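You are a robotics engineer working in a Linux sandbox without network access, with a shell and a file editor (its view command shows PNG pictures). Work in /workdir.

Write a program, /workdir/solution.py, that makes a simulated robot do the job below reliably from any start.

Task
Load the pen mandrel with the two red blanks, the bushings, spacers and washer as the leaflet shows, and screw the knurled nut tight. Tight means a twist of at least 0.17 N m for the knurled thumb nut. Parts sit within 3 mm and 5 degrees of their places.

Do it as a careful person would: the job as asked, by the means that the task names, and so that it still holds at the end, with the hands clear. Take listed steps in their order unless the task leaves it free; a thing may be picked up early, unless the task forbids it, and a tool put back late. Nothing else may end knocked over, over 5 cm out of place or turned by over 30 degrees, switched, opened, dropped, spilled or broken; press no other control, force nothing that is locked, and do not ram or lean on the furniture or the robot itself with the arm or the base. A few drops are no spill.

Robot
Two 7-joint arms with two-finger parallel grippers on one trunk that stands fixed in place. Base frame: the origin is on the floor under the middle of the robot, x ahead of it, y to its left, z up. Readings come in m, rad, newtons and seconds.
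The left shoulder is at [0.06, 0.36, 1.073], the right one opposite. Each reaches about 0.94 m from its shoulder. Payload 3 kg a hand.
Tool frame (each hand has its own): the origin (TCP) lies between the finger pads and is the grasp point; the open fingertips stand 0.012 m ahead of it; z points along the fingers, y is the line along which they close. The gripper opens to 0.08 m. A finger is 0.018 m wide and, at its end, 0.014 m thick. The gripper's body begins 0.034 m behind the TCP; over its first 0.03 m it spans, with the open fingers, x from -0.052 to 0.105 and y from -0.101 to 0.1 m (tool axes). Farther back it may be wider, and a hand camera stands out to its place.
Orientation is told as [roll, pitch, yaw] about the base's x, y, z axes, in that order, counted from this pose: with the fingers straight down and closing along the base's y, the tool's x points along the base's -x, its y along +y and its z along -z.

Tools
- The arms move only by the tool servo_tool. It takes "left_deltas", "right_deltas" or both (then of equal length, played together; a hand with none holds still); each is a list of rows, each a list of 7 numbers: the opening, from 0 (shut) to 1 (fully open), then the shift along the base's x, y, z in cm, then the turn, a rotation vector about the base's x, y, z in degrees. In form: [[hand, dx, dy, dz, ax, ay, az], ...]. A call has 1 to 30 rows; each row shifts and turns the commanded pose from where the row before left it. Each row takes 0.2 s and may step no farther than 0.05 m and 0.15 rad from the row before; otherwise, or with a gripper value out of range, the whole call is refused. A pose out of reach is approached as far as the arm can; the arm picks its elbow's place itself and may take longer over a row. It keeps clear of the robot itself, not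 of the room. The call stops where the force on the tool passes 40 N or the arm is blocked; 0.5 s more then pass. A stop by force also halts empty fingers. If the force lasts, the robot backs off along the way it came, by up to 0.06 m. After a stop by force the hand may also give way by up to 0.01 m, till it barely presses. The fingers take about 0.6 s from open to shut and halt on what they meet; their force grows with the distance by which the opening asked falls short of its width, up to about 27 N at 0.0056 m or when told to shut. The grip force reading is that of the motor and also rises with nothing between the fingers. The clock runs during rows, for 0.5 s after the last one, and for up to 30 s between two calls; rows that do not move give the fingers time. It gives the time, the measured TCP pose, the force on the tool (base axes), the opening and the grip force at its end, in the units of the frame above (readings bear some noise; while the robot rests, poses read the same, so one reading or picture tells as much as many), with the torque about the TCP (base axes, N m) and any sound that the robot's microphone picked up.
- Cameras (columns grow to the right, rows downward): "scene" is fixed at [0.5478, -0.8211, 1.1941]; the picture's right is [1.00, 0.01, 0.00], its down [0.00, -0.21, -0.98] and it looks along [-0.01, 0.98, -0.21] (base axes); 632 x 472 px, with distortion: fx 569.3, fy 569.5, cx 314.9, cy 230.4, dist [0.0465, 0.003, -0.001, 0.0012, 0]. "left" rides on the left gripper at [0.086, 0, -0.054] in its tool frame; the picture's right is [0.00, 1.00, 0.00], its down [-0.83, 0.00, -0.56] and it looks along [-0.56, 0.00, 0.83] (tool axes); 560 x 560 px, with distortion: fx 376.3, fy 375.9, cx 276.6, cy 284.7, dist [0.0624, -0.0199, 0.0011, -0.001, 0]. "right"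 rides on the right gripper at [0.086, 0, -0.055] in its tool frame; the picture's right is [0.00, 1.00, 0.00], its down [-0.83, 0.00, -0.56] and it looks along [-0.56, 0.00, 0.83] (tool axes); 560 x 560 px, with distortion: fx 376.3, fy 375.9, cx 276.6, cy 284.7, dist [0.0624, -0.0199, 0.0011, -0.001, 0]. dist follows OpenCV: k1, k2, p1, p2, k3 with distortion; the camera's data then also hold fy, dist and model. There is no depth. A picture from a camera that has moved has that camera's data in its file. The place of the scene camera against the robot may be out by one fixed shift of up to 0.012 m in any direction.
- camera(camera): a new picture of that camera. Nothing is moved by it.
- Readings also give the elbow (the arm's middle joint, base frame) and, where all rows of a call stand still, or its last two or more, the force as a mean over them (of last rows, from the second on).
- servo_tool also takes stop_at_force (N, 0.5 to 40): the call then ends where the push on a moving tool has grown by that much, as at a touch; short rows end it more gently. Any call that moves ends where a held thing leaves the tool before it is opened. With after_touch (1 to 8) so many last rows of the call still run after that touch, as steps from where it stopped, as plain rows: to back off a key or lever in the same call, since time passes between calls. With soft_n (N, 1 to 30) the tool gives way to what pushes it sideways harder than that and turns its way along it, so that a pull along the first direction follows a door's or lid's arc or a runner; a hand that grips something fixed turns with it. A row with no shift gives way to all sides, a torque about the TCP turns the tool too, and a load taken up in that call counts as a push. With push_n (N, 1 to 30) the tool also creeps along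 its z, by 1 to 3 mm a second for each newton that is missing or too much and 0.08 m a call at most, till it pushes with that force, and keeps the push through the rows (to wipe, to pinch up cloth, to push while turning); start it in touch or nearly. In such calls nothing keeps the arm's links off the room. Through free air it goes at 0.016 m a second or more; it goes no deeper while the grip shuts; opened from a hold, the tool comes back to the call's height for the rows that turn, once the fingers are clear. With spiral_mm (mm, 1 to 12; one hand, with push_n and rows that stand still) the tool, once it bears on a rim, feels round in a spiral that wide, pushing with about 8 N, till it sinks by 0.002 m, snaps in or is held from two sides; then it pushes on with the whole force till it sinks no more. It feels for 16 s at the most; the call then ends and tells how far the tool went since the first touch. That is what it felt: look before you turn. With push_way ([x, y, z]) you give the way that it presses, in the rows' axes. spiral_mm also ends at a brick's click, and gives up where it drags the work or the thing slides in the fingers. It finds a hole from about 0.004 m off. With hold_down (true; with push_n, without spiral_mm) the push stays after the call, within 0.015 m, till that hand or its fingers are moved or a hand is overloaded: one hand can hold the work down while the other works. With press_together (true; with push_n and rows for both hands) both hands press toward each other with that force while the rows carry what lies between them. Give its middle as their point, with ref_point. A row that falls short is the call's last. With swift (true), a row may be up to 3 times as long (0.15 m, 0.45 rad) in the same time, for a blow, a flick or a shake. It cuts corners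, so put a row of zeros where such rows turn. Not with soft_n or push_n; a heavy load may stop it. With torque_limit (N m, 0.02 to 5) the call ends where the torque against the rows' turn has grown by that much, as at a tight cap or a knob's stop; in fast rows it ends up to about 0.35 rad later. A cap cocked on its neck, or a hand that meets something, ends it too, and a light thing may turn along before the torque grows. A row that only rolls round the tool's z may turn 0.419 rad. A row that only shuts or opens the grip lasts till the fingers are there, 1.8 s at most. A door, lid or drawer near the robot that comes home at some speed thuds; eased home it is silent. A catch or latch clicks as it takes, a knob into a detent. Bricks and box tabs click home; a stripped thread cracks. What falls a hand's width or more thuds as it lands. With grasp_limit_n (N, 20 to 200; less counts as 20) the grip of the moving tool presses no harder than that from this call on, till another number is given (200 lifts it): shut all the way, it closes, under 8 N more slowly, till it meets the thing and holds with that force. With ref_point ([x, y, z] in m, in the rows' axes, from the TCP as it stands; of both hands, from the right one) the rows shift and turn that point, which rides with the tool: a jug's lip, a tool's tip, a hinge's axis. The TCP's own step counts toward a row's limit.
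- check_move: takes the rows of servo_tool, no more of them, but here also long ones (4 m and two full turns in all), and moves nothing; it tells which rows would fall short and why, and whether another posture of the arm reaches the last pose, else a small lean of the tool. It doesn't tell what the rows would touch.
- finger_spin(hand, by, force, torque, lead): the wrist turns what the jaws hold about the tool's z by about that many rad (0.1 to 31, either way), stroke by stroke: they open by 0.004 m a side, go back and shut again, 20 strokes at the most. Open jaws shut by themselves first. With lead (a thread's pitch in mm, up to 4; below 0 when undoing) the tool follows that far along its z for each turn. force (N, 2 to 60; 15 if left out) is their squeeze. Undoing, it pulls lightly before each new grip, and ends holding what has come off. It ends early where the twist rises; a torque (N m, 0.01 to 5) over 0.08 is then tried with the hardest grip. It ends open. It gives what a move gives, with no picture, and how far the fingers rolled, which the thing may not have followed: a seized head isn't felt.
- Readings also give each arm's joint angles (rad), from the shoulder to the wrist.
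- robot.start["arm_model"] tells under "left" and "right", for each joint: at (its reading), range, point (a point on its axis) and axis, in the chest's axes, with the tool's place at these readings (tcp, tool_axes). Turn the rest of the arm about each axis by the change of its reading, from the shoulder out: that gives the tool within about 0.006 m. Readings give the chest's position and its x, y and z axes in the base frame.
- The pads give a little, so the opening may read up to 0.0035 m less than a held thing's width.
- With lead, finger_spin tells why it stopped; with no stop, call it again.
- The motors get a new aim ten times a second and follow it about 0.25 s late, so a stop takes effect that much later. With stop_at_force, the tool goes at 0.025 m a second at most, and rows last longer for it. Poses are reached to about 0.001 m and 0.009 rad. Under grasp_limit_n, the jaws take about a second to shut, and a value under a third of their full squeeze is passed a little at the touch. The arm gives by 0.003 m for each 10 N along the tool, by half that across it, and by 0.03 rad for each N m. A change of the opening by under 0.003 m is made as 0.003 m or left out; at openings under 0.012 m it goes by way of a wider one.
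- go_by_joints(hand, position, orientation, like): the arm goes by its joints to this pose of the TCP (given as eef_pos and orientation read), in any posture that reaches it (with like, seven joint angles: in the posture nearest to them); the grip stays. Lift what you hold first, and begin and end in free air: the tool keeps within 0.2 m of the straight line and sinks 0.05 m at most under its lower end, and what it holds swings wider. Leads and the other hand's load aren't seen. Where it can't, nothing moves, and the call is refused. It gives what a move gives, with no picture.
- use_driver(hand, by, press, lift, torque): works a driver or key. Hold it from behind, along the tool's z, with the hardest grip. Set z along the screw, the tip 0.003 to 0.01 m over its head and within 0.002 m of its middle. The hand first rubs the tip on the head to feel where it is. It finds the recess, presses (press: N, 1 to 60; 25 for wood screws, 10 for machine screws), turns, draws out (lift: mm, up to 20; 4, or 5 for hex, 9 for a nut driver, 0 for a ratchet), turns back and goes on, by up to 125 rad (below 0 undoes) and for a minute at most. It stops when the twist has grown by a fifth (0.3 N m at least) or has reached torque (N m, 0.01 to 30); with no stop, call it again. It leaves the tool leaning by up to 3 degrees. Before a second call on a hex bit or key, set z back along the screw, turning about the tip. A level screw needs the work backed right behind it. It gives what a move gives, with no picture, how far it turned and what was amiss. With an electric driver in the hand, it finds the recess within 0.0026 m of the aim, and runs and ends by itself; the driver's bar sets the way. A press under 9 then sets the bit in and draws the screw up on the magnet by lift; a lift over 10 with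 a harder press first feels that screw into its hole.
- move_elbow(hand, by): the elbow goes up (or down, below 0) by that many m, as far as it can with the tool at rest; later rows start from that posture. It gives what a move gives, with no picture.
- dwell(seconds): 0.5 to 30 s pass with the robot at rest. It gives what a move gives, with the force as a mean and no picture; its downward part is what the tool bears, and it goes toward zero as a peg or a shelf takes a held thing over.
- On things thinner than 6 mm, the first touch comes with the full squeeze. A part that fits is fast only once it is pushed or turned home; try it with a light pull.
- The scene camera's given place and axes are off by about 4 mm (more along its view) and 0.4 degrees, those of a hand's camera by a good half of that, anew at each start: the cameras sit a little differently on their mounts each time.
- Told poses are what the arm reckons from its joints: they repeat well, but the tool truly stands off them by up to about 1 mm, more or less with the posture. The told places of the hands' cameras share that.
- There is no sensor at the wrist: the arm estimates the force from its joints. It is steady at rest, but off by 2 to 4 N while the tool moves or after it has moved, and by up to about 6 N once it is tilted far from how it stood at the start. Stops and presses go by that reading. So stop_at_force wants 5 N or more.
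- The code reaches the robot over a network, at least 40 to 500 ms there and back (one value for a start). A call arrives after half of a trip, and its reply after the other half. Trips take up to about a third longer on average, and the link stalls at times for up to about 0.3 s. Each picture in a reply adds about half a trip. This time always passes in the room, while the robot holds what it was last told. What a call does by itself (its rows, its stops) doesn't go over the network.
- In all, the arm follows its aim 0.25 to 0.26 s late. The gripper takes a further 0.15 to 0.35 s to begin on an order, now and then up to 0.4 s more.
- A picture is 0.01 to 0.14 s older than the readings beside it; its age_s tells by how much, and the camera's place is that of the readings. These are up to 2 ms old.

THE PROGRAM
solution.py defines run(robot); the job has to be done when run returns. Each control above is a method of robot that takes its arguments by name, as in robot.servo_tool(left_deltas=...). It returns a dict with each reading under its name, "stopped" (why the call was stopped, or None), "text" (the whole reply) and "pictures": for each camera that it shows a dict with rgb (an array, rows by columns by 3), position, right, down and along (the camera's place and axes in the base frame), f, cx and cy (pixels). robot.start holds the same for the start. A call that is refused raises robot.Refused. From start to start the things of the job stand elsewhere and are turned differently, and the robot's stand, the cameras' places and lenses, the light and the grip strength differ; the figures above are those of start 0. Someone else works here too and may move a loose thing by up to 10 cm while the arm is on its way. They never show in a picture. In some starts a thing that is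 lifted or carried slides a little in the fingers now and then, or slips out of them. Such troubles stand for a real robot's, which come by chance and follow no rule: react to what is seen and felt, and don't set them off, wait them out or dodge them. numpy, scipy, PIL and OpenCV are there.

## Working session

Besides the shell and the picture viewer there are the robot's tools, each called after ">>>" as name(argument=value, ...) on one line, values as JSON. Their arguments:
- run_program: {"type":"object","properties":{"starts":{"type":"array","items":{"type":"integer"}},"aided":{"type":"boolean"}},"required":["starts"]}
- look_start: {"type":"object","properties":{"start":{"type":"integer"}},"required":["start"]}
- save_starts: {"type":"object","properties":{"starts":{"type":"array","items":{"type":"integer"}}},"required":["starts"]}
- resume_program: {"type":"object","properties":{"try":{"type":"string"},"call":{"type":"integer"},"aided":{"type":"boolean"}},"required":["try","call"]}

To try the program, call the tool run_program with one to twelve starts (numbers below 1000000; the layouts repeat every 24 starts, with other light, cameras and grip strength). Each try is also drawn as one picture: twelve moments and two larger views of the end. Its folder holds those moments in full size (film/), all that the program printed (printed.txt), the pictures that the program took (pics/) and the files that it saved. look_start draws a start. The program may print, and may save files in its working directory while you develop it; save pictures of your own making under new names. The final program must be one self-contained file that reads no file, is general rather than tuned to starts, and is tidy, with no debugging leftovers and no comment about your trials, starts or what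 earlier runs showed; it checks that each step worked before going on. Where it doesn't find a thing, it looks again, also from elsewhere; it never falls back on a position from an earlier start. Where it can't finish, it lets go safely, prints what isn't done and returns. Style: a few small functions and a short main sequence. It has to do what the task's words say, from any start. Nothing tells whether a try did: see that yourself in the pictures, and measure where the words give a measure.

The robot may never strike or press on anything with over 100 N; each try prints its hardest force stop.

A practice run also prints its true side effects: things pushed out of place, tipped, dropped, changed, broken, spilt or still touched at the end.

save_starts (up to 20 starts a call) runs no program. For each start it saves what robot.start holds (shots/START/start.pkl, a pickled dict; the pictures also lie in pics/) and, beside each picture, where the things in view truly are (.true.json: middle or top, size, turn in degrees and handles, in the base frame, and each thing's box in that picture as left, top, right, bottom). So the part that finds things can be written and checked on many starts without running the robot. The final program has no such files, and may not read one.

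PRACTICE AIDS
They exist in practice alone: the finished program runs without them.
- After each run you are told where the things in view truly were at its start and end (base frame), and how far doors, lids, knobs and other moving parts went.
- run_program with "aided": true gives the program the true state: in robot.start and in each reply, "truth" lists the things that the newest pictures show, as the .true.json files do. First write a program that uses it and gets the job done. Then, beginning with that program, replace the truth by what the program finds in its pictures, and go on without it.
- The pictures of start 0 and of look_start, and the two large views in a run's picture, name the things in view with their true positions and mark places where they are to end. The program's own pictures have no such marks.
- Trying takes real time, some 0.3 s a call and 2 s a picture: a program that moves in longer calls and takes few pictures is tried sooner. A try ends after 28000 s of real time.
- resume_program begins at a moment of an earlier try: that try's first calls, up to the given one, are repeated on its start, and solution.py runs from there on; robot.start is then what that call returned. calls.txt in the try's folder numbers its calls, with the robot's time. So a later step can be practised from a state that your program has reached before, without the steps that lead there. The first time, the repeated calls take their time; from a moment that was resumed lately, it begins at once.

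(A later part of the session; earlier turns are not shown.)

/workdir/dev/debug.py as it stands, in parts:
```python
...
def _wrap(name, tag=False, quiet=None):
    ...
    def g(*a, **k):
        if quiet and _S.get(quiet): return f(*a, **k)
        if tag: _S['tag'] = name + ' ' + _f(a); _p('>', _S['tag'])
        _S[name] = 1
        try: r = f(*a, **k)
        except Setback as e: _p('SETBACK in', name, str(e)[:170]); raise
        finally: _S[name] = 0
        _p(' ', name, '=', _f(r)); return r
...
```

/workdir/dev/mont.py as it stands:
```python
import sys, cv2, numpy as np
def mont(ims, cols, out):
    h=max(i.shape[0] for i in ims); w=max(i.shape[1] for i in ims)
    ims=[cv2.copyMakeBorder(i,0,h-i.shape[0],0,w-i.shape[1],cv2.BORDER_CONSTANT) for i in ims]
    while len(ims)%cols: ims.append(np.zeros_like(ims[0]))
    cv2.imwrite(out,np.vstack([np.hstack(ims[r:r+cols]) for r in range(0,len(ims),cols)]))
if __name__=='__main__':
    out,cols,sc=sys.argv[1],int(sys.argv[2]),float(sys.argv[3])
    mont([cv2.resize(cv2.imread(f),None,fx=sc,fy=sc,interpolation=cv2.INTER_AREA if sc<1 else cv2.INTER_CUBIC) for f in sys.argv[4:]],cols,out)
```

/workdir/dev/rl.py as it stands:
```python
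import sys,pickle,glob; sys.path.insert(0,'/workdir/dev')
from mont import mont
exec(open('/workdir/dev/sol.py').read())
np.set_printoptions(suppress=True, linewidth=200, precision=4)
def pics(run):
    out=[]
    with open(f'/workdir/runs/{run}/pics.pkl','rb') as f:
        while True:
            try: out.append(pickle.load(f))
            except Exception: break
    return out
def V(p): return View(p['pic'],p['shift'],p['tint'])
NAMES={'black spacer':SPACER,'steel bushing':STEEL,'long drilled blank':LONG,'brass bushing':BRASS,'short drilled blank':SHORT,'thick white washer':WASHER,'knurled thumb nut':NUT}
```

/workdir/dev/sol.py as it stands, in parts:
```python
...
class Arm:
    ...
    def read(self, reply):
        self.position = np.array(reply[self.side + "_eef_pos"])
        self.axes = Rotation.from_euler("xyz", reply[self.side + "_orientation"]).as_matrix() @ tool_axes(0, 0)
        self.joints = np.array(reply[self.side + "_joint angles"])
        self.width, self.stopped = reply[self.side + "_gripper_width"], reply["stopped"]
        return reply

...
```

View /workdir/tmp/a.png

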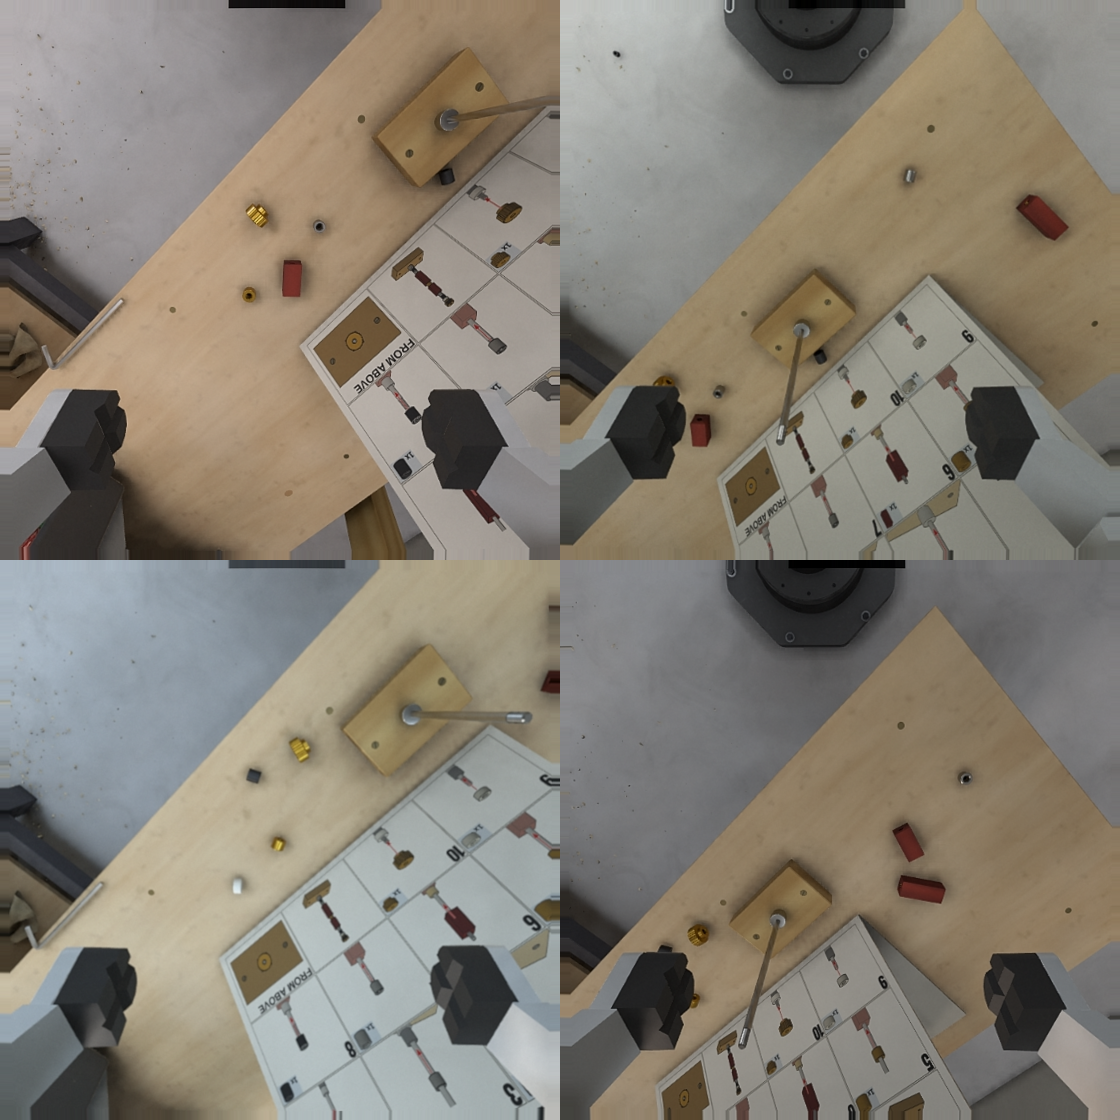

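```bash
cd /workdir
sed -i "s/if quiet and _S.get(quiet): return f(\*a, \*\*k)/if quiet and (_S.get(quiet) or _S.get('find_parts') or _S.get('skew_of_blank')): return f(*a, **k)/" dev/debug.py
for r in 6 2; do awk '/LAID/{f=1} f' runs/013_start$r/dbg.txt | grep -m1 "find_parts" | tr '(' '\n' | cut -c1-80 | grep -v '^$'; done; awk -F'[][ ]' '$2>251' runs/013_start6/dbg.txt | cut -c1-130 | head -24
python3 - <<'EOF'
exec(open('dev/rl.py').read())
P=[p for p in pics('013_start6') if p['n']>251]
mont([cv2.resize(V(p).rgb[100:480,150:410],None,fx=1,fy=1)[...,::-1] for p in P[:5]],5,'tmp/a.png')
EOF
```

```text
[251 573.1]   find_parts = 
0.877 <short blank [0.5509 0.1526 0.81  ] 209.6 lean 90>) 
0.926 <long blank [0.6111 0.1718 0.81  ] 78.6 lean 90>) 
0.764 <thumb nut [ 0.669  -0.1044  0.812 ] 298.7 lean 90>) 
0.757 <brass bushing [ 0.7779 -0.1272  0.806 ] 0.0 lean 0>) 
0.672 <white washer [ 0.8319 -0.177   0.8085] 85.6 lean 90>) 
0.712 <black spacer [ 0.6982 -0.1547  0.807 ] 0.0 lean 0>) 
0.928 <steel bushing [0.4763 0.2121 0.806 ] 0.0 lean 0>))
[234 508.9]   find_parts = 
0.847 <short blank [ 0.7661 -0.1095  0.81  ] -1.5 lean 90>) 
0.912 <long blank [0.4757 0.3014 0.81  ] 51.4 lean 90>) 
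0.880 <thumb nut [ 0.693  -0.1465  0.812 ] 312.0 lean 90>) 
1.051 <brass bushing [ 0.7875 -0.159   0.806 ] 0.0 lean 0>) 
0.662 <black spacer [0.6532 0.0542 0.8065] 19.0 lean 90>) 
0.890 <steel bushing [ 0.7066 -0.0793  0.806 ] 0.0 lean 0>) 
0.622 <steel bushing [0.4323 0.1508 0.806 ] 0.0 lean 0>))
[258 603.3]   fit_part = (<black spacer [ 0.6978 -0.1543  0.807 ] 0.0 lean 0> 0.633)
[260 606.6]   fit_part = (<black spacer [ 0.6972 -0.1539  0.807 ] 0.0 lean 0> 0.509)
[260 606.6]   identify = (<black spacer [ 0.6997 -0.1557  0.8065] 73.8 lean 90> 0.978)
[260 606.6]   pick = None
[260 606.6] > pick (<black spacer [ 0.6997 -0.1557  0.8065] 73.8 lean 90> <right h74 t-10 s0.5 m7.2>)
[265 623.2]   fit_part = (<black spacer [ 0.7006 -0.1566  0.8065] 70.5 lean 90> 1.172)
[267 626.6]   fit_part = (<black spacer [ 0.7005 -0.1561  0.8065] 71.4 lean 90> 1.196)
[267 626.6]   identify = (<black spacer [ 0.7005 -0.1566  0.807 ] 0.0 lean 0> 1.130)
[267 626.6]   pick = None
[267 626.6] > pick (<black spacer [ 0.7005 -0.1566  0.807 ] 0.0 lean 0> <right h-80 t0 s-0.0 m7.6>)
[272 645.1]   fit_part = (<black spacer [ 0.6996 -0.154   0.807 ] 0.0 lean 0> 0.628)
[274 648.6]   fit_part = (<black spacer [ 0.6994 -0.154   0.807 ] 0.0 lean 0> 0.523)
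[274 648.6]   identify = (<black spacer [ 0.7008 -0.1546  0.8065] 71.3 lean 90> 0.900)
[274 648.6]   pick = None
[274 648.6] > pick (<black spacer [ 0.7008 -0.1546  0.8065] 71.3 lean 90> <right h71 t0 s-0.0 m1.5>)
[279 667.4]   fit_part = (<black spacer [ 0.7007 -0.1565  0.8065] 71.9 lean 90> 1.176)
[281 670.9]   fit_part = (<black spacer [ 0.7005 -0.1557  0.8065] 71.3 lean 90> 1.171)
[281 670.9]   identify = (<black spacer [ 0.7005 -0.1566  0.807 ] 0.0 lean 0> 1.124)
[281 670.9]   pick = None
[281 670.9] > pick (<black spacer [ 0.7005 -0.1566  0.807 ] 0.0 lean 0> <right h210 t0 s-0.0 m6.7>)
[286 689.3]   fit_part = (<black spacer [ 0.7033 -0.1552  0.807 ] 0.0 lean 0> 0.699)
[288 692.7]   fit_part = (<black spacer [ 0.7042 -0.1557  0.807 ] 0.0 lean 0> 0.522)
[288 692.7]   identify = (<black spacer [ 0.702  -0.155   0.8065] 71.1 lean 90> 1.034)
[288 692.7]   pick = None
```

View /workdir/tmp/a.png

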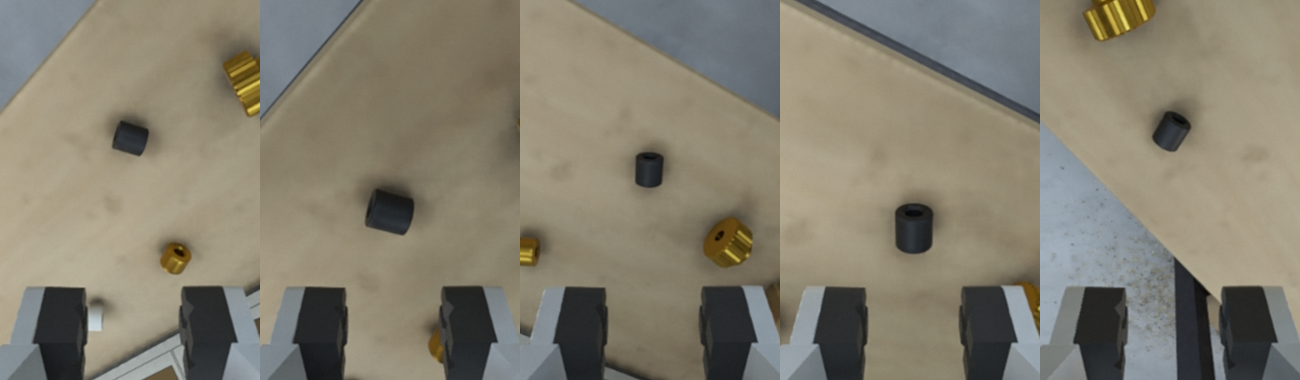

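```bash
cd /workdir && ls dev runs && wc -l dev/p*.py && cat dev/build.sh && cat dev/p1.py dev/p2.py
```

```text
dev:
base.py
build.sh
debug.py
mont.py
p1.py
p2.py
p3.py
p4.py
p5.py
p6.py
rl.py
sol.py
t_cal.py
t_parts.py
t_plan.py
t_stack.py
util.py
v1
x1.py
x_lay.py

runs:
002_start0
003_start0
004_start0
005_start0
006_start0
006_start1
006_start10
006_start11
006_start2
006_start3
006_start4
006_start5
006_start6
006_start7
006_start8
006_start9
007_start3
007_start6
008_start0
008_start1
008_start4
009_start1
009_start10
009_start3
009_start5
009_start6
009_start7
009_start8
009_start9
010_start1
011_start1
011_start2
011_start3
012_start2
012_start6
013_start2
013_start6
  211 dev/p1.py
  109 dev/p2.py
  118 dev/p3.py
  189 dev/p4.py
  223 dev/p5.py
  186 dev/p6.py
 1036 total
#!/bin/bash
# build.sh [debug [skip]] [extra file]
cd /workdir; cat dev/p1.py dev/p2.py dev/p3.py dev/p4.py dev/p5.py dev/p6.py 2>/dev/null > dev/sol.py; cp dev/sol.py solution.py
if [ "$1" = debug ]; then cat dev/debug.py >> solution.py; [ "$2" = skip ] && echo "SKIP_SPIN = True" >> solution.py || echo "SKIP_SPIN = False" >> solution.py; [ -n "$3" ] && cat $3 >> solution.py; fi
python3 -m py_compile solution.py && wc -l solution.py
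"""Load the pen mandrel in the leaflet's order and screw the thumb nut tight."""
import copy
import itertools
from collections import namedtuple
from functools import cached_property

import cv2
import numpy as np
from scipy.spatial.transform import Rotation

Kind = namedtuple("Kind", "name colour width length")
SPACER = Kind("black spacer", "black", 0.013, 0.014)
STEEL = Kind("steel bushing", "grey", 0.012, 0.012)
WASHER = Kind("white washer", "white", 0.017, 0.009)
BRASS = Kind("brass bushing", "brass", 0.014, 0.012)
NUT = Kind("thumb nut", "brass", 0.024, 0.016)
LONG = Kind("long blank", "red", 0.020, 0.052)
SHORT = Kind("short blank", "red", 0.020, 0.038)
ORDER = [SPACER, STEEL, LONG, BRASS, SHORT, STEEL, SPACER, WASHER, NUT]
LYING = np.pi / 2

BENCH = 0.80                     # height of the bench top
COLLAR = BENCH + 0.040           # where the first part comes to rest
TIP = BENCH + 0.215              # top of the shaft
NUT_RUN = 0.006                  # from where the nut meets the thread down to the full stack
BLOCK = (0.070, 0.110, 0.025)    # the mandrel's wooden foot: depth, width, height
LEAFLET = (0.179, 0.420, 0.241)  # the leaflet's leaning face: depth, width, height
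UP = np.array([0.0, 0.0, 1.0])

OPEN = 0.08                      # the gripper's full opening
FINGERTIP = 0.012                # how far the fingertips stand ahead of the TCP
ARM_LENGTH = 0.713               # from shoulder to wrist, with the elbow not quite straight
HEADROOM = 0.04                  # extra height for moves by the joints, which do not run straight

CELL = 0.002                     # top-down maps of all that the arms can reach
GRID = np.stack(np.meshgrid(np.arange(0.1, 1.1, CELL), np.arange(-0.65, 0.65, CELL), indexing="ij"), -1)


# ---------------------------------------------------------------- geometry

def turn(axis, angle):
    """Rotation matrices about a base axis, for one angle or an array of them."""
    angle = np.asarray(angle, float)
    return Rotation.from_euler(axis, angle.reshape(-1, 1)).as_matrix().reshape(angle.shape + (3, 3))


def placed(points, origin, yaw):
    """A model's points, set at each of n origins and yaws."""
    flat = points.reshape(-1, 3) @ turn("z", yaw).transpose(0, 2, 1) + origin[:, None]
    return flat.reshape((len(origin),) + points.shape)


def at_height(xy, z):
    return np.concatenate([xy[..., :2], np.full(xy.shape[:-1] + (1,), z)], -1)


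def segments(corners, pieces=1):
    """A chain of corners, cut into short segments (n, 2, 3)."""
    corners = np.asarray(corners, float)
    chains = np.linspace(corners[:-1], corners[1:], pieces + 1, axis=1)
    return np.stack([chains[:, :-1], chains[:, 1:]], 2).reshape(-1, 2, 3)


def lattice(*ranges):
    return np.array(list(itertools.product(*ranges)), float)


def best_of(score, tries):
    scores = np.concatenate([score(tries[i:i + 1000]) for i in range(0, len(tries), 1000)])
    return tries[scores.argmax()], scores.max()


def climb(score, start, steps, halvings=4):
    """Pattern search for the nearest peak of a score that rates many tries at once."""
    pattern = lattice(*[(0, -1, 1) if step else (0,) for step in steps]) * steps
    for _ in range(60):
        best, value = best_of(score, start + pattern)
        if np.array_equal(best, start):
            pattern, halvings = pattern / 2, halvings - 1
            if halvings < 0:
                break
        start = best
    return best, value


def ramp(value, low, high):
    return np.clip((value - low) / (high - low), 0, 1)


# ---------------------------------------------------------------- pictures

def sample(image, uv):
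    """Bilinear samples of an image; NaN outside it."""
    flat = uv.reshape(-1, uv.shape[-2], 2).astype(np.float32)
    values = cv2.remap(image, flat, None, cv2.INTER_LINEAR, borderValue=(np.nan,) * 4)
    return values.reshape(uv.shape[:-1] + image.shape[2:])


class View:
    """An undistorted picture with its camera's pose.

    shift (camera axes) corrects the camera's told place; tint is the bench's log colour in this camera.
    """

    def __init__(self, picture, shift=(0, 0, 0), tint=(0, 0, 0)):
        self.picture, self.tint = picture, np.float32(tint)
        self.lens = np.array([[picture["f"], 0, picture["cx"]],
                              [0, picture.get("fy", picture["f"]), picture["cy"]], [0, 0, 1]])
        left, _, right = np.linalg.svd(np.array([picture[k] for k in ("right", "down", "along")]).T)
        self.axes = left @ right
        self.position = picture["position"] + self.axes @ shift
        maps = cv2.initUndistortRectifyMap(self.lens, np.array(picture.get("dist", np.zeros(5))), None,
                                           self.lens, picture["rgb"].shape[1::-1], cv2.CV_32FC1)
        self.rgb = cv2.remap(picture["rgb"], *maps, cv2.INTER_CUBIC, borderMode=cv2.BORDER_REPLICATE)
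        self.blurred = {}

    def project(self, points):
        local = (points - self.position) @ (self.axes @ self.lens.T)
        return local[..., :2] / np.maximum(local[..., 2:], 1e-6)

    def smooth(self, blur):
        if blur not in self.blurred:
            self.blurred[blur] = cv2.GaussianBlur(self.rgb.astype(np.float32) / 255, (0, 0), blur)
        return self.blurred[blur]

    def steps(self, edges, image, pixels):
        """The change of an image across each projected segment."""
        ends = self.project(edges)
        middle, along = ends.mean(-2), ends[..., 1, :] - ends[..., 0, :]
        across = along[..., ::-1] * (pixels, -pixels) / (np.linalg.norm(along, axis=-1, keepdims=True) + 1e-9)
        return np.nan_to_num(sample(image, middle + across) - sample(image, middle - across))

    def contrast(self, edges, blur):
        return np.sqrt(np.linalg.norm(self.steps(edges, self.smooth(blur), blur), axis=-1))

    def darker_inside(self, edges, blur):
        return np.tanh(6 * self.steps(edges, self.smooth(blur), blur).mean(-1)).mean(-1)

    def against_wood(self, blur):
        """Log red, green and blue, balanced so that the bench would be grey."""
        return (np.log(self.smooth(blur) + 0.02) - self.tint).transpose(2, 0, 1)

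    @cached_property
    def woody(self):
        """How much each pixel has the warm hue of wood, from 0 to 1."""
        red, _, blue = self.against_wood(2)
        return ramp(red - blue, -0.19, -0.09)

    @cached_property
    def materials(self):
        """How much each pixel looks like each of the parts' colours, from 0 to 1."""
        r, g, b = self.against_wood(1)
        plain = (np.abs(r - b) < 0.12).astype(np.float32)
        light = g - (cv2.blur(g * plain, (71, 71)) - 0.0005) / (cv2.blur(plain, (71, 71)) + 0.001)
        red = ramp(r - g - np.maximum(g - b, 0), 0.15, 0.45)
        brass = ramp(g - b, 0.25, 0.5)
        black = ramp(light, -0.65, -0.95) * ramp(r - b, 0.1, -0.05)
        grey = np.maximum(ramp(r - b, -0.08, -0.24), black)
        return dict(red=red, brass=brass, grey=grey, black=black, white=grey * ramp(light, -0.25, 0.0))

    def material(self, colour):
        return self.materials[colour]

    def sees(self, point):
        return np.isfinite(sample(self.without_fingers(self.woody), self.project(point + ring(0.012, 0, 4)))).all()

    def without_fingers(self, image):
        """The image with NaN where the fully open fingers show."""
        image = image.astype(np.float32)
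        rows, columns = image.shape[:2]
        image[int(0.66 * rows):, :int(0.29 * columns)] = image[int(0.66 * rows):, int(0.70 * columns):] = np.nan
        image[:12] = np.nan
        return image

    def from_above(self, image, z):
        """One of this view's images laid on the level plane at height z, cell by cell of GRID."""
        plane = np.array([[0, CELL, GRID[0, 0, 0]], [CELL, 0, GRID[0, 0, 1]], [0, 0, z]])
        plane[:, 2] -= self.position
        flat = cv2.warpPerspective(image, self.lens @ self.axes.T @ plane, GRID.shape[1::-1],
                                   flags=cv2.INTER_LINEAR | cv2.WARP_INVERSE_MAP, borderValue=(np.nan,) * 4)
        flat[GRID @ self.axes[:2, 2] + z * self.axes[2, 2] < self.position @ self.axes[:, 2]] = np.nan
        return flat


def pad_outline(opening):
    """The two dark finger pads' outlines as the hand's camera sees them, in the tool frame."""
    near, far, top, end = 0.00845, -0.00845, -0.00585, 0.00965
    pad = np.concatenate([segments([(near, 0.0005, end), (near, 0.0094, end), (near, 0.0094, top)], 8),
                          segments([(near, 0.008, top), (far, 0.008, top), (far, 0.0005, top)], 8)])
    pad[..., 1] += opening / 2
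    return np.concatenate([pad, (pad * (1, -1, 1))[:, ::-1]])


def camera_shift(shots):
    """How far a hand camera sits off its told place, from where it sees its own finger pads."""
    def score(blur):
        return lambda shifts: sum(view.darker_inside(pads - (shifts @ view.axes.T)[:, None, None], blur)
                                  for view, pads in shots) / len(shots)
    across = np.arange(-0.008, 0.0081, 0.001)
    shift, _ = best_of(score(3), lattice(across, across * 1.25, across[::2] * 1.5))
    shift, _ = climb(score(3), shift, [0.0005] * 3, 1)
    return climb(score(1), shift, [0.0002] * 3)[0]


def wood_tint(views):
    """The log colour of the bench: the warmer of the two kinds of light surface in these views."""
    colours = np.concatenate([view.against_wood(2)[:, ::6, ::6].reshape(3, -1).T for view in views])
    colours = colours[colours[:, 0] > np.percentile(colours[:, 0], 40)]
    warmth = colours[:, 0] - colours[:, 2]
    wood = colours[warmth > np.percentile(warmth, [10, 92]) @ (0.35, 0.65)]
    return np.median(wood - wood.mean(1, keepdims=True), 0)


# ---------------------------------------------------------------- the fixed things

def mean_seen(maps, doubt=0.0):
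    """Mean over the views that see each cell; doubt counts as that many views that show nothing."""
    total = count = 0
    for one in maps:
        total, count = total + np.nan_to_num(one), count + np.isfinite(one)
    return (total / np.maximum(count + doubt, 1e-6)).astype(np.float32)


def ring(radius, z, count=24):
    angle = np.linspace(0, 2 * np.pi, count + 1)
    return np.stack([radius * np.cos(angle), radius * np.sin(angle), np.full(count + 1, z)], -1)


def rectangle(depth, width, z):
    return np.array([(1, 1, 2), (-1, 1, 2), (-1, -1, 2), (1, -1, 2), (1, 1, 2)]) * (depth, width, z) / 2


def outline_score(views, edges, blur):
    """Rates tries (x, y, z, yaw) of a rigid outline by the contrast along it."""
    def score(tries):
        world = placed(edges, tries[:, :3], tries[:, 3])
        return sum(view.contrast(world, blur).mean(-1) for view in views) / len(views)
    return score


def find_shaft(views):
    """Where a thin dark upright line stands in all views, or None."""
    def lines(view):
        light = np.log(view.smooth(1).mean(-1) + 0.02)
        thin = view.without_fingers(ramp(cv2.morphologyEx(light, cv2.MORPH_BLACKHAT, np.ones((17, 17))), 0.04, 0.2))
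        levels = [view.from_above(thin, z) for z in np.linspace(COLLAR + 0.02, TIP - 0.005, 14)]
        return np.nansum(levels, 0), np.isfinite(levels).sum(0)
    total, count = np.sum([lines(view) for view in views], 0)
    wood = mean_seen(view.from_above(view.without_fingers(view.woody), COLLAR - 0.012) for view in views)
    score = total / (count + 10) * cv2.blur(wood, (30, 30))
    return GRID.reshape(-1, 2)[score.argmax()] if score.max() > 0.4 else None


def find_leaflet(views, shaft):
    """The middle of the leaflet's lower edge and the heading along which it leans back, or None."""
    depth, width, height = LEAFLET
    woods = [view.without_fingers(2 * view.woody - 1) for view in views]

    def paper_on_wood(margin):
        slope, along = np.array([depth, 0, height]) / np.hypot(depth, height), np.linspace(-0.2, 0.2, 16)
        face = [slope * up + (0, y, 0) for up in (margin, 0.1) for y in along]
        face += [slope * up + (0, y * (width / 2 - margin), 0) for up in (0.01, 0.02, 0.04, 0.06) for y in (-1, 1)]
        beside = [(-margin, y, 0) for y in along]
        beside += [slope * up + (0, y * (width / 2 + margin), 0) for up in (0, 0.01, 0.02, 0.04) for y in (-1, 1)]

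        def wood(points, tries):
            world = placed(np.array(points), tries[:, :3], tries[:, 3])
            return mean_seen(sample(image, view.project(world)) for view, image in zip(views, woods)).mean(-1)
        return lambda tries: wood(beside, tries) - wood(face, tries)

    tries = lattice(np.arange(0.03, 0.2, 0.01), np.arange(-0.3, 0.3, 0.015), [BENCH], np.radians(range(-120, 121, 3)))
    tries[:, :3] = np.einsum("nij,nj->ni", turn("z", tries[:, 3]), tries[:, :3]) + (*shaft, 0)
    pose, fit = best_of(paper_on_wood(0.012), tries)
    for margin in (0.006, 0.002):
        pose, _ = climb(paper_on_wood(margin), pose, (margin, margin, 0, 5 * margin), 1)
    return pose if fit > 1.2 else None


def find_bench(views, shaft, yaw):
    """Each cell's distance inside the wooden top: the rectangle round the shaft that holds most wood."""
    wood = mean_seen(view.from_above(view.without_fingers(2 * view.woody - 1.2), BENCH) for view in views)
    bins = np.arange(0, 0.5, CELL)

    def edge(outward, band):
        gain = np.cumsum(np.histogram(outward[band], bins, weights=wood[band])[0])
        return bins[gain.argmax()] - outward, gain.max()

    def edges(angle):
        ahead, aside = np.moveaxis((GRID - shaft) @ turn("z", angle)[:2, :2], -1, 0)
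        front = edge(-ahead, np.hypot(ahead, aside) < 0.3)
        return [front] + [edge(way * aside, np.abs(ahead + 0.02) < 0.05) for way in (-1, 1)]

    best = max((edges(yaw + off) for off in np.radians(range(-12, 13))), key=lambda sides: sides[0][1])
    return np.min([inside for inside, _ in best], 0)


def fit_tip(views, shaft):
    """The middle of the shaft's chamfered end, from close views, and how well it fits."""
    body = np.concatenate([ring(0.0021, 0), ring(0.0029, -0.0015), ring(0.0029, -0.045)])

    def score(blur):
        edges = [silhouette(body, pose, view, 96) for view in views]

        def rate(tries):
            outlines = [(view, placed(edge, tries[:, :3], tries[:, 3])) for view, edge in zip(views, edges)]
            return np.mean([0.3 * view.darker_inside(outline, blur) + view.contrast(outline, blur).mean(-1)
                            for view, outline in outlines], 0)
        return rate
    pose, near = np.array([*shaft, TIP, 0]), np.arange(-0.005, 0.0051, 0.001)
    pose, _ = best_of(score(3), pose + lattice(near, near, [0], [0]))
    pose, fit = climb(score(1), pose, (0.0003, 0.0003, 0.0003, 0))
    return at_height(pose, TIP), fit


def fit_block(views, shaft, yaw):
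    """The yaw of the mandrel's foot, given roughly."""
    edges = segments(rectangle(*BLOCK), 16)
    tries = lattice(*zip(shaft), [BENCH], yaw + np.radians(range(-90, 90)))
    pose, _ = best_of(outline_score(views, edges, 2), tries)
    return climb(outline_score(views, edges, 1.5), pose, (0.0005, 0.0005, 0.0005, 0.005), 2)[0][3]
```

```bash
cd /workdir && cat dev/p3.py dev/p4.py
```

```text
# ---------------------------------------------------------------- the loose parts

class Part(namedtuple("Part", "kind pose lean")):
    """pose is the middle's x, y, z and the yaw; lean is 0 upright, LYING on its side, pi upside down."""

    def rims(self):
        """The edges round the part from its top down, before the yaw."""
        radius, half = self.kind.width / 2, self.kind.length / 2
        if self.kind.colour == "red":
            rims = [rectangle(2 * radius, 2 * radius, z) for z in (half, -half)]
        elif self.kind is NUT:
            rims = [ring(radius, half), ring(radius, half - 0.0105), ring(0.008, -half)]
        else:
            rims = [ring(radius, half), ring(radius, -half)]
        return np.array(rims) @ turn("y", self.lean).T

    def in_world(self, points):
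        return placed(points, self.pose[None, :3], self.pose[3:])[0]

    def outline(self, view):
        """The silhouette in this view, and the rim and bore of the end that faces the camera."""
        rims, tip = self.rims(), turn("y", self.lean)
        sees_top = (view.position - self.pose[:3]) @ turn("z", self.pose[3]) @ tip @ UP > 0
        face = rims[0 if sees_top else -1]
        bore = ring(0.0035, self.kind.length * (0.5 if sees_top else -0.5)) @ tip.T
        mirrors_bench = self.kind is STEEL and not self.lean
        edge = silhouette(face if mirrors_bench else np.concatenate(rims), self.pose, view)
        return edge, np.concatenate([segments(face, 24 // (len(face) - 1)), segments(bore)])


def resting(kind, xy, yaw, lean, floor):
    part = Part(kind, np.array([*xy, 0, yaw]), lean)
    part.pose[2] = floor - part.rims()[..., 2].min()
    return part


def silhouette(corners, pose, view, count=48):
    """The outline of a convex body as this view sees it, in segments of even length."""
    uv = view.project(placed(corners, pose[None, :3], pose[3:])[0]).astype(np.float32)
    order = cv2.convexHull(uv, returnPoints=False).ravel()
    order = np.append(order, order[0])
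    run = np.append(0, np.cumsum(np.linalg.norm(np.diff(uv[order], axis=0), axis=1)))
    return segments(np.stack([np.interp(np.linspace(0, run[-1], count + 1), run, c) for c in corners[order].T], -1))


def part_score(part, views, margin):
    """Rates poses near this one: the part's own colour inside its silhouette only, and contrast along its edges."""
    outlines = [part.outline(view) for view in views]
    shades = [view.material(part.kind.colour) for view in views]

    def score(tries):
        total = 0
        for view, shade, (edge, detail) in zip(views, shades, outlines):
            pixels = max(1.0, margin * view.lens[0, 0] / np.linalg.norm(part.pose[:3] - view.position))
            edge, detail = (placed(e, tries[:, :3], tries[:, 3]) for e in (edge, detail))
            filled = -np.mean([view.steps(edge, shade, pixels * k).mean(-1) for k in (0.5, 1, 1.5)], 0)
            sharp = view.contrast(edge, 1).mean(-1) + view.contrast(detail, 1).mean(-1)
            total += filled + sharp * (0.3 if margin > 0.001 else 3)
        return total / len(views)
    return score


def fit_part(part, views, search=0.006):
    """The part as it stands in these views near its given place, and how well it fits (1 is good)."""
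    turns = 0.1 if part.kind.colour == "red" or part.lean == LYING else 0
    near = np.arange(-search, search + 1e-6, 0.002)
    pose, _ = best_of(part_score(part, views, 0.002), part.pose + lattice(near, near, [0], [0]))
    for margin, step in ((0.002, 0.001), (0.0007, 0.0003)):
        part = part._replace(pose=pose)
        pose, _ = climb(part_score(part, views, margin), pose, (step, step, 0, turns * step * 1000), 2)
    part = part._replace(pose=pose)
    return part, part_score(part, views, 0.0015)(pose[None])[0]


def identify(kinds, xy, floor, views):
    """The best fit among these kinds, standing or lying, for what shows at xy."""
    guesses = []
    for kind in kinds:
        standing = range(0, 90, 30) if kind.colour == "red" else [0]
        guesses += [resting(kind, xy, yaw, 0, floor) for yaw in np.radians(standing)]
        guesses += [resting(kind, xy, yaw, LYING, floor) for yaw in np.radians(range(0, 360 if kind is NUT else 180, 30))]
        guesses += [resting(kind, xy, 0, np.pi, floor)] * (kind is NUT)
    return max((fit_part(guess, views, 0.004) for guess in guesses), key=lambda fit: fit[1] - 0.08 * bool(fit[0].lean))


def spots(shade, inner, outer, allowed):
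    """Cells where a shade fills the inner band of radii and not the outer one, best first."""
    radius = np.hypot(*np.mgrid[-10:11, -10:11]) * CELL
    bands = [((low <= radius) & (radius <= high)).astype(np.float32) for low, high in (inner, outer)]
    score = cv2.filter2D(shade, -1, bands[0] / bands[0].sum() - bands[1] / max(bands[1].sum(), 1))
    while (score * allowed).max() > 0.4:
        xy = GRID.reshape(-1, 2)[(score * allowed).argmax()]
        score[np.linalg.norm(GRID - xy, axis=-1) < 0.012] = 0
        yield xy


def find_parts(views, floor, allowed):
    """All parts that rest at this height within the allowed cells."""
    searches = [((LONG, SHORT), (0, 0.011), (1, 1)), ((NUT,), (0.006, 0.011), (0.016, 0.020)),
                ((BRASS,), (0, 0.006), (0.011, 0.015)), ((WASHER,), (0.003, 0.008), (0.012, 0.016)),
                ((SPACER,), (0, 0.006), (0.011, 0.015)), ((STEEL,), (0, 0.005), (0.009, 0.013))]
    parts, allowed = [], allowed.copy()
    for kinds, inner, outer in searches:
        shade = mean_seen((view.from_above(view.without_fingers(view.material(kinds[0].colour)), floor + 0.01)
                           for view in views), 0.1)
        for xy in spots(shade * shade if kinds[0] is LONG else shade, inner, outer, allowed):
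            point = np.array([*xy, floor + 0.01])
            near = sorted((v for v in views if v.sees(point)), key=lambda v: np.linalg.norm(v.position - point))
            part, fit = identify(kinds, xy, floor, near[:4]) if near else (None, 0)
            if fit > 0.5:
                parts.append((fit, part))
                cells = (part.in_world(part.rims())[..., :2].reshape(-1, 2) - GRID[0, 0]) / CELL
                covered = cv2.fillConvexPoly(np.zeros(allowed.shape, np.uint8),
                                             cv2.convexHull(cells[:, ::-1].round().astype(np.int32)), 1)
                allowed &= cv2.dilate(covered, np.ones((5, 5))) == 0
    return parts


# ---------------------------------------------------------------- the arms
# A pose is the TCP's x, y, z, the heading in which the hand's camera looks, and the fingers' tilt toward it.

class Setback(Exception):
    """A step did not work; it may be tried again."""


def tool_axes(heading, tilt):
    return turn("z", heading) @ turn("y", np.pi - tilt)


def raised(pose, by):
    return pose + np.multiply.outer(by, (0, 0, 1, 0, 0))


def clear_height(tilt):
    """The TCP's height at which a hand with this tilt passes over the shaft."""
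    return TIP + 0.022 + np.maximum(0.015, 0.106 * np.sin(tilt) - 0.034 * np.cos(tilt))


class Arm:
    # Boxes (low corner, high corner, safety margin) round one half of the hand, and round the forearm.
    HAND = [((-0.022, 0, -0.060), (0.022, 0.102, -0.034), 0.003), ((-0.032, 0, -0.160), (0.032, 0.104, -0.060), 0.003),
            ((-0.052, 0, -0.092), (0.000, 0.018, -0.044), 0.002), ((0.000, 0, -0.110), (0.106, 0.018, -0.034), 0.002),
            ((-0.046, 0, -0.300), (0.046, 0.046, -0.095), 0.003)]
    FOREARM = [((-0.052, -0.065, -0.053), (0.052, 0.125, 0.053), 0.008),
               ((0.000, 0.050, -0.035), (0.300, 0.115, 0.035), 0.008),
               ((0.130, -0.060, -0.060), (0.400, 0.100, 0.060), 0.008)]

    def __init__(self, robot, side):
        self.robot, self.side, self.inward = robot, side, 1 if side == "right" else -1
        self.model = {key: np.array(value) for key, value in robot.start["arm_model"][side].items()}
        self.chest = np.array(robot.start["chest position"])
        self.shoulder = self.chest + self.model["point"][0]
        self.shift, self.tint, self.tip, self.opening = np.zeros(3), np.zeros(3), None, OPEN
        self.read(robot.start)
        self.attitude = np.array([robot.start[side + "_orientation"][2], 0.0])

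    def read(self, reply):
        self.position = np.array(reply[self.side + "_eef_pos"])
        self.axes = Rotation.from_euler("xyz", reply[self.side + "_orientation"]).as_matrix() @ tool_axes(0, 0)
        self.joints = np.array(reply[self.side + "_joint angles"])
        self.width, self.stopped = reply[self.side + "_gripper_width"], reply["stopped"]
        return reply

    @property
    def pose(self):
        return np.append(self.position, self.attitude)

    def bearing(self, point):
        return np.arctan2(point[..., 1] - self.shoulder[1], point[..., 0] - self.shoulder[0])

    def headings(self, point, yaw, period):
        """The headings, yaw plus whole periods, that the wrist's range allows at this point."""
        headings = yaw + period * np.arange(-int(14 / period), int(14 / period) + 1)
        twist = np.degrees(headings - self.bearing(point)) * self.inward
        return headings[(-100 < twist) & (twist < 200)]

    def chain(self, joints):
        """For n postures: a point on each joint's axis, these axes, the TCP and the tool's axes."""
        turned, moved, points, pins = np.tile(np.eye(3), (len(joints), 1, 1)), self.chest, [], []
        for point, axis, angles in zip(self.model["point"], self.model["axis"], (joints - self.model["at"]).T):
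            points.append(turned @ point + moved)
            pins.append(turned @ axis)
            turned = turned @ Rotation.from_rotvec(np.outer(angles, axis)).as_matrix()
            moved = points[-1] - turned @ point
        tool = turned @ self.model["tcp"] + moved, turned @ self.model["tool_axes"].T
        return np.stack(points, 1), np.stack(pins, 1), *tool

    def solve(self, poses, swivels=0.0, joints=None):
        """Postures for n poses, near given ones or with the elbow swung out so far, and which of them are valid."""
        if joints is None:
            ahead, roll = self.bearing(poses) * self.inward, (self.bearing(poses) - poses[:, 3]) * self.inward
            joints = np.stack(np.broadcast_arrays(ahead - swivels, 0.5, swivels, 1.8, 0, 1.1, roll), 1)
        axes = tool_axes(poses[:, 3], poses[:, 4])
        for _ in range(20):
            points, pins, tcp, tool = self.chain(joints)
            miss = np.hstack([poses[:, :3] - tcp, 0.3 * Rotation.from_matrix(axes @ tool.swapaxes(1, 2)).as_rotvec()])
            rates = np.concatenate([np.cross(pins, tcp[:, None] - points), 0.3 * pins], 2)
            step = (rates @ np.linalg.solve(rates.swapaxes(1, 2) @ rates + 1e-4 * np.eye(6), miss[..., None]))[..., 0]
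            joints = joints + step / np.maximum(1, np.abs(step).max(1, keepdims=True) / 0.25)
        low, high = self.model["range"].T
        inside = ((joints > low + 0.08) & (joints < high - 0.08)).all(1) & (joints[:, 3] > 0.66)
        return joints, inside & (np.abs(miss).max(1) < 0.0005)

    def within_reach(self, poses):
        """The poses, drawn toward the shoulder as far as the arm's length demands."""
        fingers = tool_axes(poses[..., 3], poses[..., 4])[..., 2]
        poses, outward = poses.copy(), turn("z", self.bearing(poses))[..., 0]
        for _ in range(4):
            hub = poses[..., :3] - 0.207 * fingers - self.shoulder
            span = np.hypot((hub * fingers).sum(-1), np.linalg.norm(np.cross(hub, fingers), axis=-1) - 0.088)
            poses[..., :3] -= outward * np.maximum(span - ARM_LENGTH, 0)[..., None]
        return poses

    def above(self, poses, extra=0.0):
        """The poses, lifted clear of everything on the bench."""
        lift = np.maximum(clear_height(poses[..., 4]) + extra - poses[..., 2], 0)
        return self.within_reach(raised(poses, lift))

    def room(self, joints, opening, obstacles):
        """The least gap, beyond a safety margin, from hand and forearm to the obstacle points; -1 on the bench."""
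        points, pins, tcp, tool = (value[0] for value in self.chain(joints[None]))
        jaw = opening / 2
        fingers = [((-0.009, jaw, -0.008), (0.009, jaw + 0.0145, FINGERTIP), 0.001),
                   ((-0.010, jaw, -0.016), (0.010, jaw + 0.0205, -0.008), 0.001),
                   ((-0.011, jaw, -0.034), (0.011, jaw + 0.0265, -0.016), 0.001)]
        wrist = np.stack([-pins[4], pins[5], np.cross(pins[4], pins[5])], 1) * self.inward
        gaps = []
        for boxes, origin, frame in ((fingers + self.HAND, tcp, tool), (fingers + self.HAND, tcp, tool * (1, -1, 1)),
                                     (self.FOREARM, points[5], wrist)):
            local = (obstacles - origin) @ frame
            for low, high, margin in boxes:
                middle, half = np.add(high, low) / 2, np.subtract(high, low) / 2
                if origin[2] + frame[2] @ middle - np.abs(frame[2]) @ half < BENCH + margin:
                    return -1
                outside = np.maximum(np.abs(local - middle) - half, 0)
                gaps.append(np.sqrt(np.einsum("ij,ij->i", outside, outside).min()) - margin)
        return min(gaps)

    def play(self, steps, **options):
        """Runs rows of shifts (m) and turns (rad); True if nothing stopped them."""
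        rows = [[self.opening / OPEN, *(np.repeat([100, 180 / np.pi], 3) * step).tolist()] for step in steps]
        for first in range(0, len(rows), 30):
            self.read(self.robot.servo_tool(**{self.side + "_deltas": rows[first:first + 30]}, **options))
            if self.stopped:
                return False
        return True

    def try_move(self, *aims, step=0.04, **options):
        """Straight moves through these poses; True if the hand got to the last one unhindered."""
        path = [self.pose]
        for aim in aims:
            change = aim - path[-1]
            count = int(max(np.linalg.norm(change[:3]) / step, np.linalg.norm(change[3:]) / 0.125)) + 1
            path += list(np.linspace(path[-1], aim, count + 1)[1:])
        axes = [self.axes] + [tool_axes(*pose[3:]) for pose in path[1:]]
        turns = [Rotation.from_matrix(b @ a.T).as_rotvec() for a, b in zip(axes, axes[1:])]
        steps = list(np.hstack([np.diff(path, axis=0)[:, :3], turns]))
        pieces = int(np.linalg.norm(turns[0]) / 0.145) + 1
        free = self.play([steps[0] / pieces] * pieces + steps[1:] + [np.zeros(6)], **options)
        self.attitude = min(path[::-1], key=lambda pose: np.linalg.norm(tool_axes(*pose[3:]) - self.axes))[3:]
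        return free and np.linalg.norm(self.pose - aims[-1]) < 0.01

    def move(self, *aims, **how):
        if not self.try_move(*aims, **how):
            raise Setback(f"the {self.side} hand did not get to its aim: {self.stopped or 'out of reach'}")

    def rise(self, extra=0.0):
        """Up and out from among the things on the bench."""
        top = self.above(self.pose, extra)
        if top[2] > self.position[2] + 0.004:
            self.move(self.within_reach(raised(self.pose, min(0.06, top[2] - self.position[2]))), top, step=0.025)

    def go(self, pose, joints=None):
        """Over the top of everything to a high pose, where the arm then takes the posture planned for it."""
        self.rise(HEADROOM + max(0, clear_height(pose[4]) - clear_height(self.attitude[1])))
        self.try_move(pose)
        joints = self.solve(pose[None])[0][0] if joints is None else joints
        orientation = Rotation.from_matrix(tool_axes(*pose[3:]) @ tool_axes(0, 0).T).as_euler("xyz")
        stages = int(np.abs(joints - self.joints).max() / 0.7 + 0.9)
        for like in np.linspace(self.joints, joints, stages + 1)[1:]:
            if not self.stopped:
                self.read(self.robot.go_by_joints(hand=self.side, position=pose[:3].tolist(),
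                                                  orientation=orientation.tolist(), like=like.tolist()))
                self.attitude = pose[3:]
        if self.stopped:
            raise Setback(f"the {self.side} arm was stopped: {self.stopped}")

    def park(self):
        home = np.array([0.36, -0.62 * self.inward, 1.16, 0, 0])
        if np.linalg.norm(self.pose - home) > 0.02:
            self.go(home)

    def set_opening(self, opening):
        self.opening = opening
        self.play([np.zeros(6)] * 2)

    def holds(self, kind):
        return self.opening == 0 and abs(self.width - kind.width) < 0.002

    def look(self):
        return View(self.robot.camera(camera=self.side)["pictures"][self.side], self.shift, self.tint)

    def look_from(self, pose):
        self.move(pose)
        return self.look()
```

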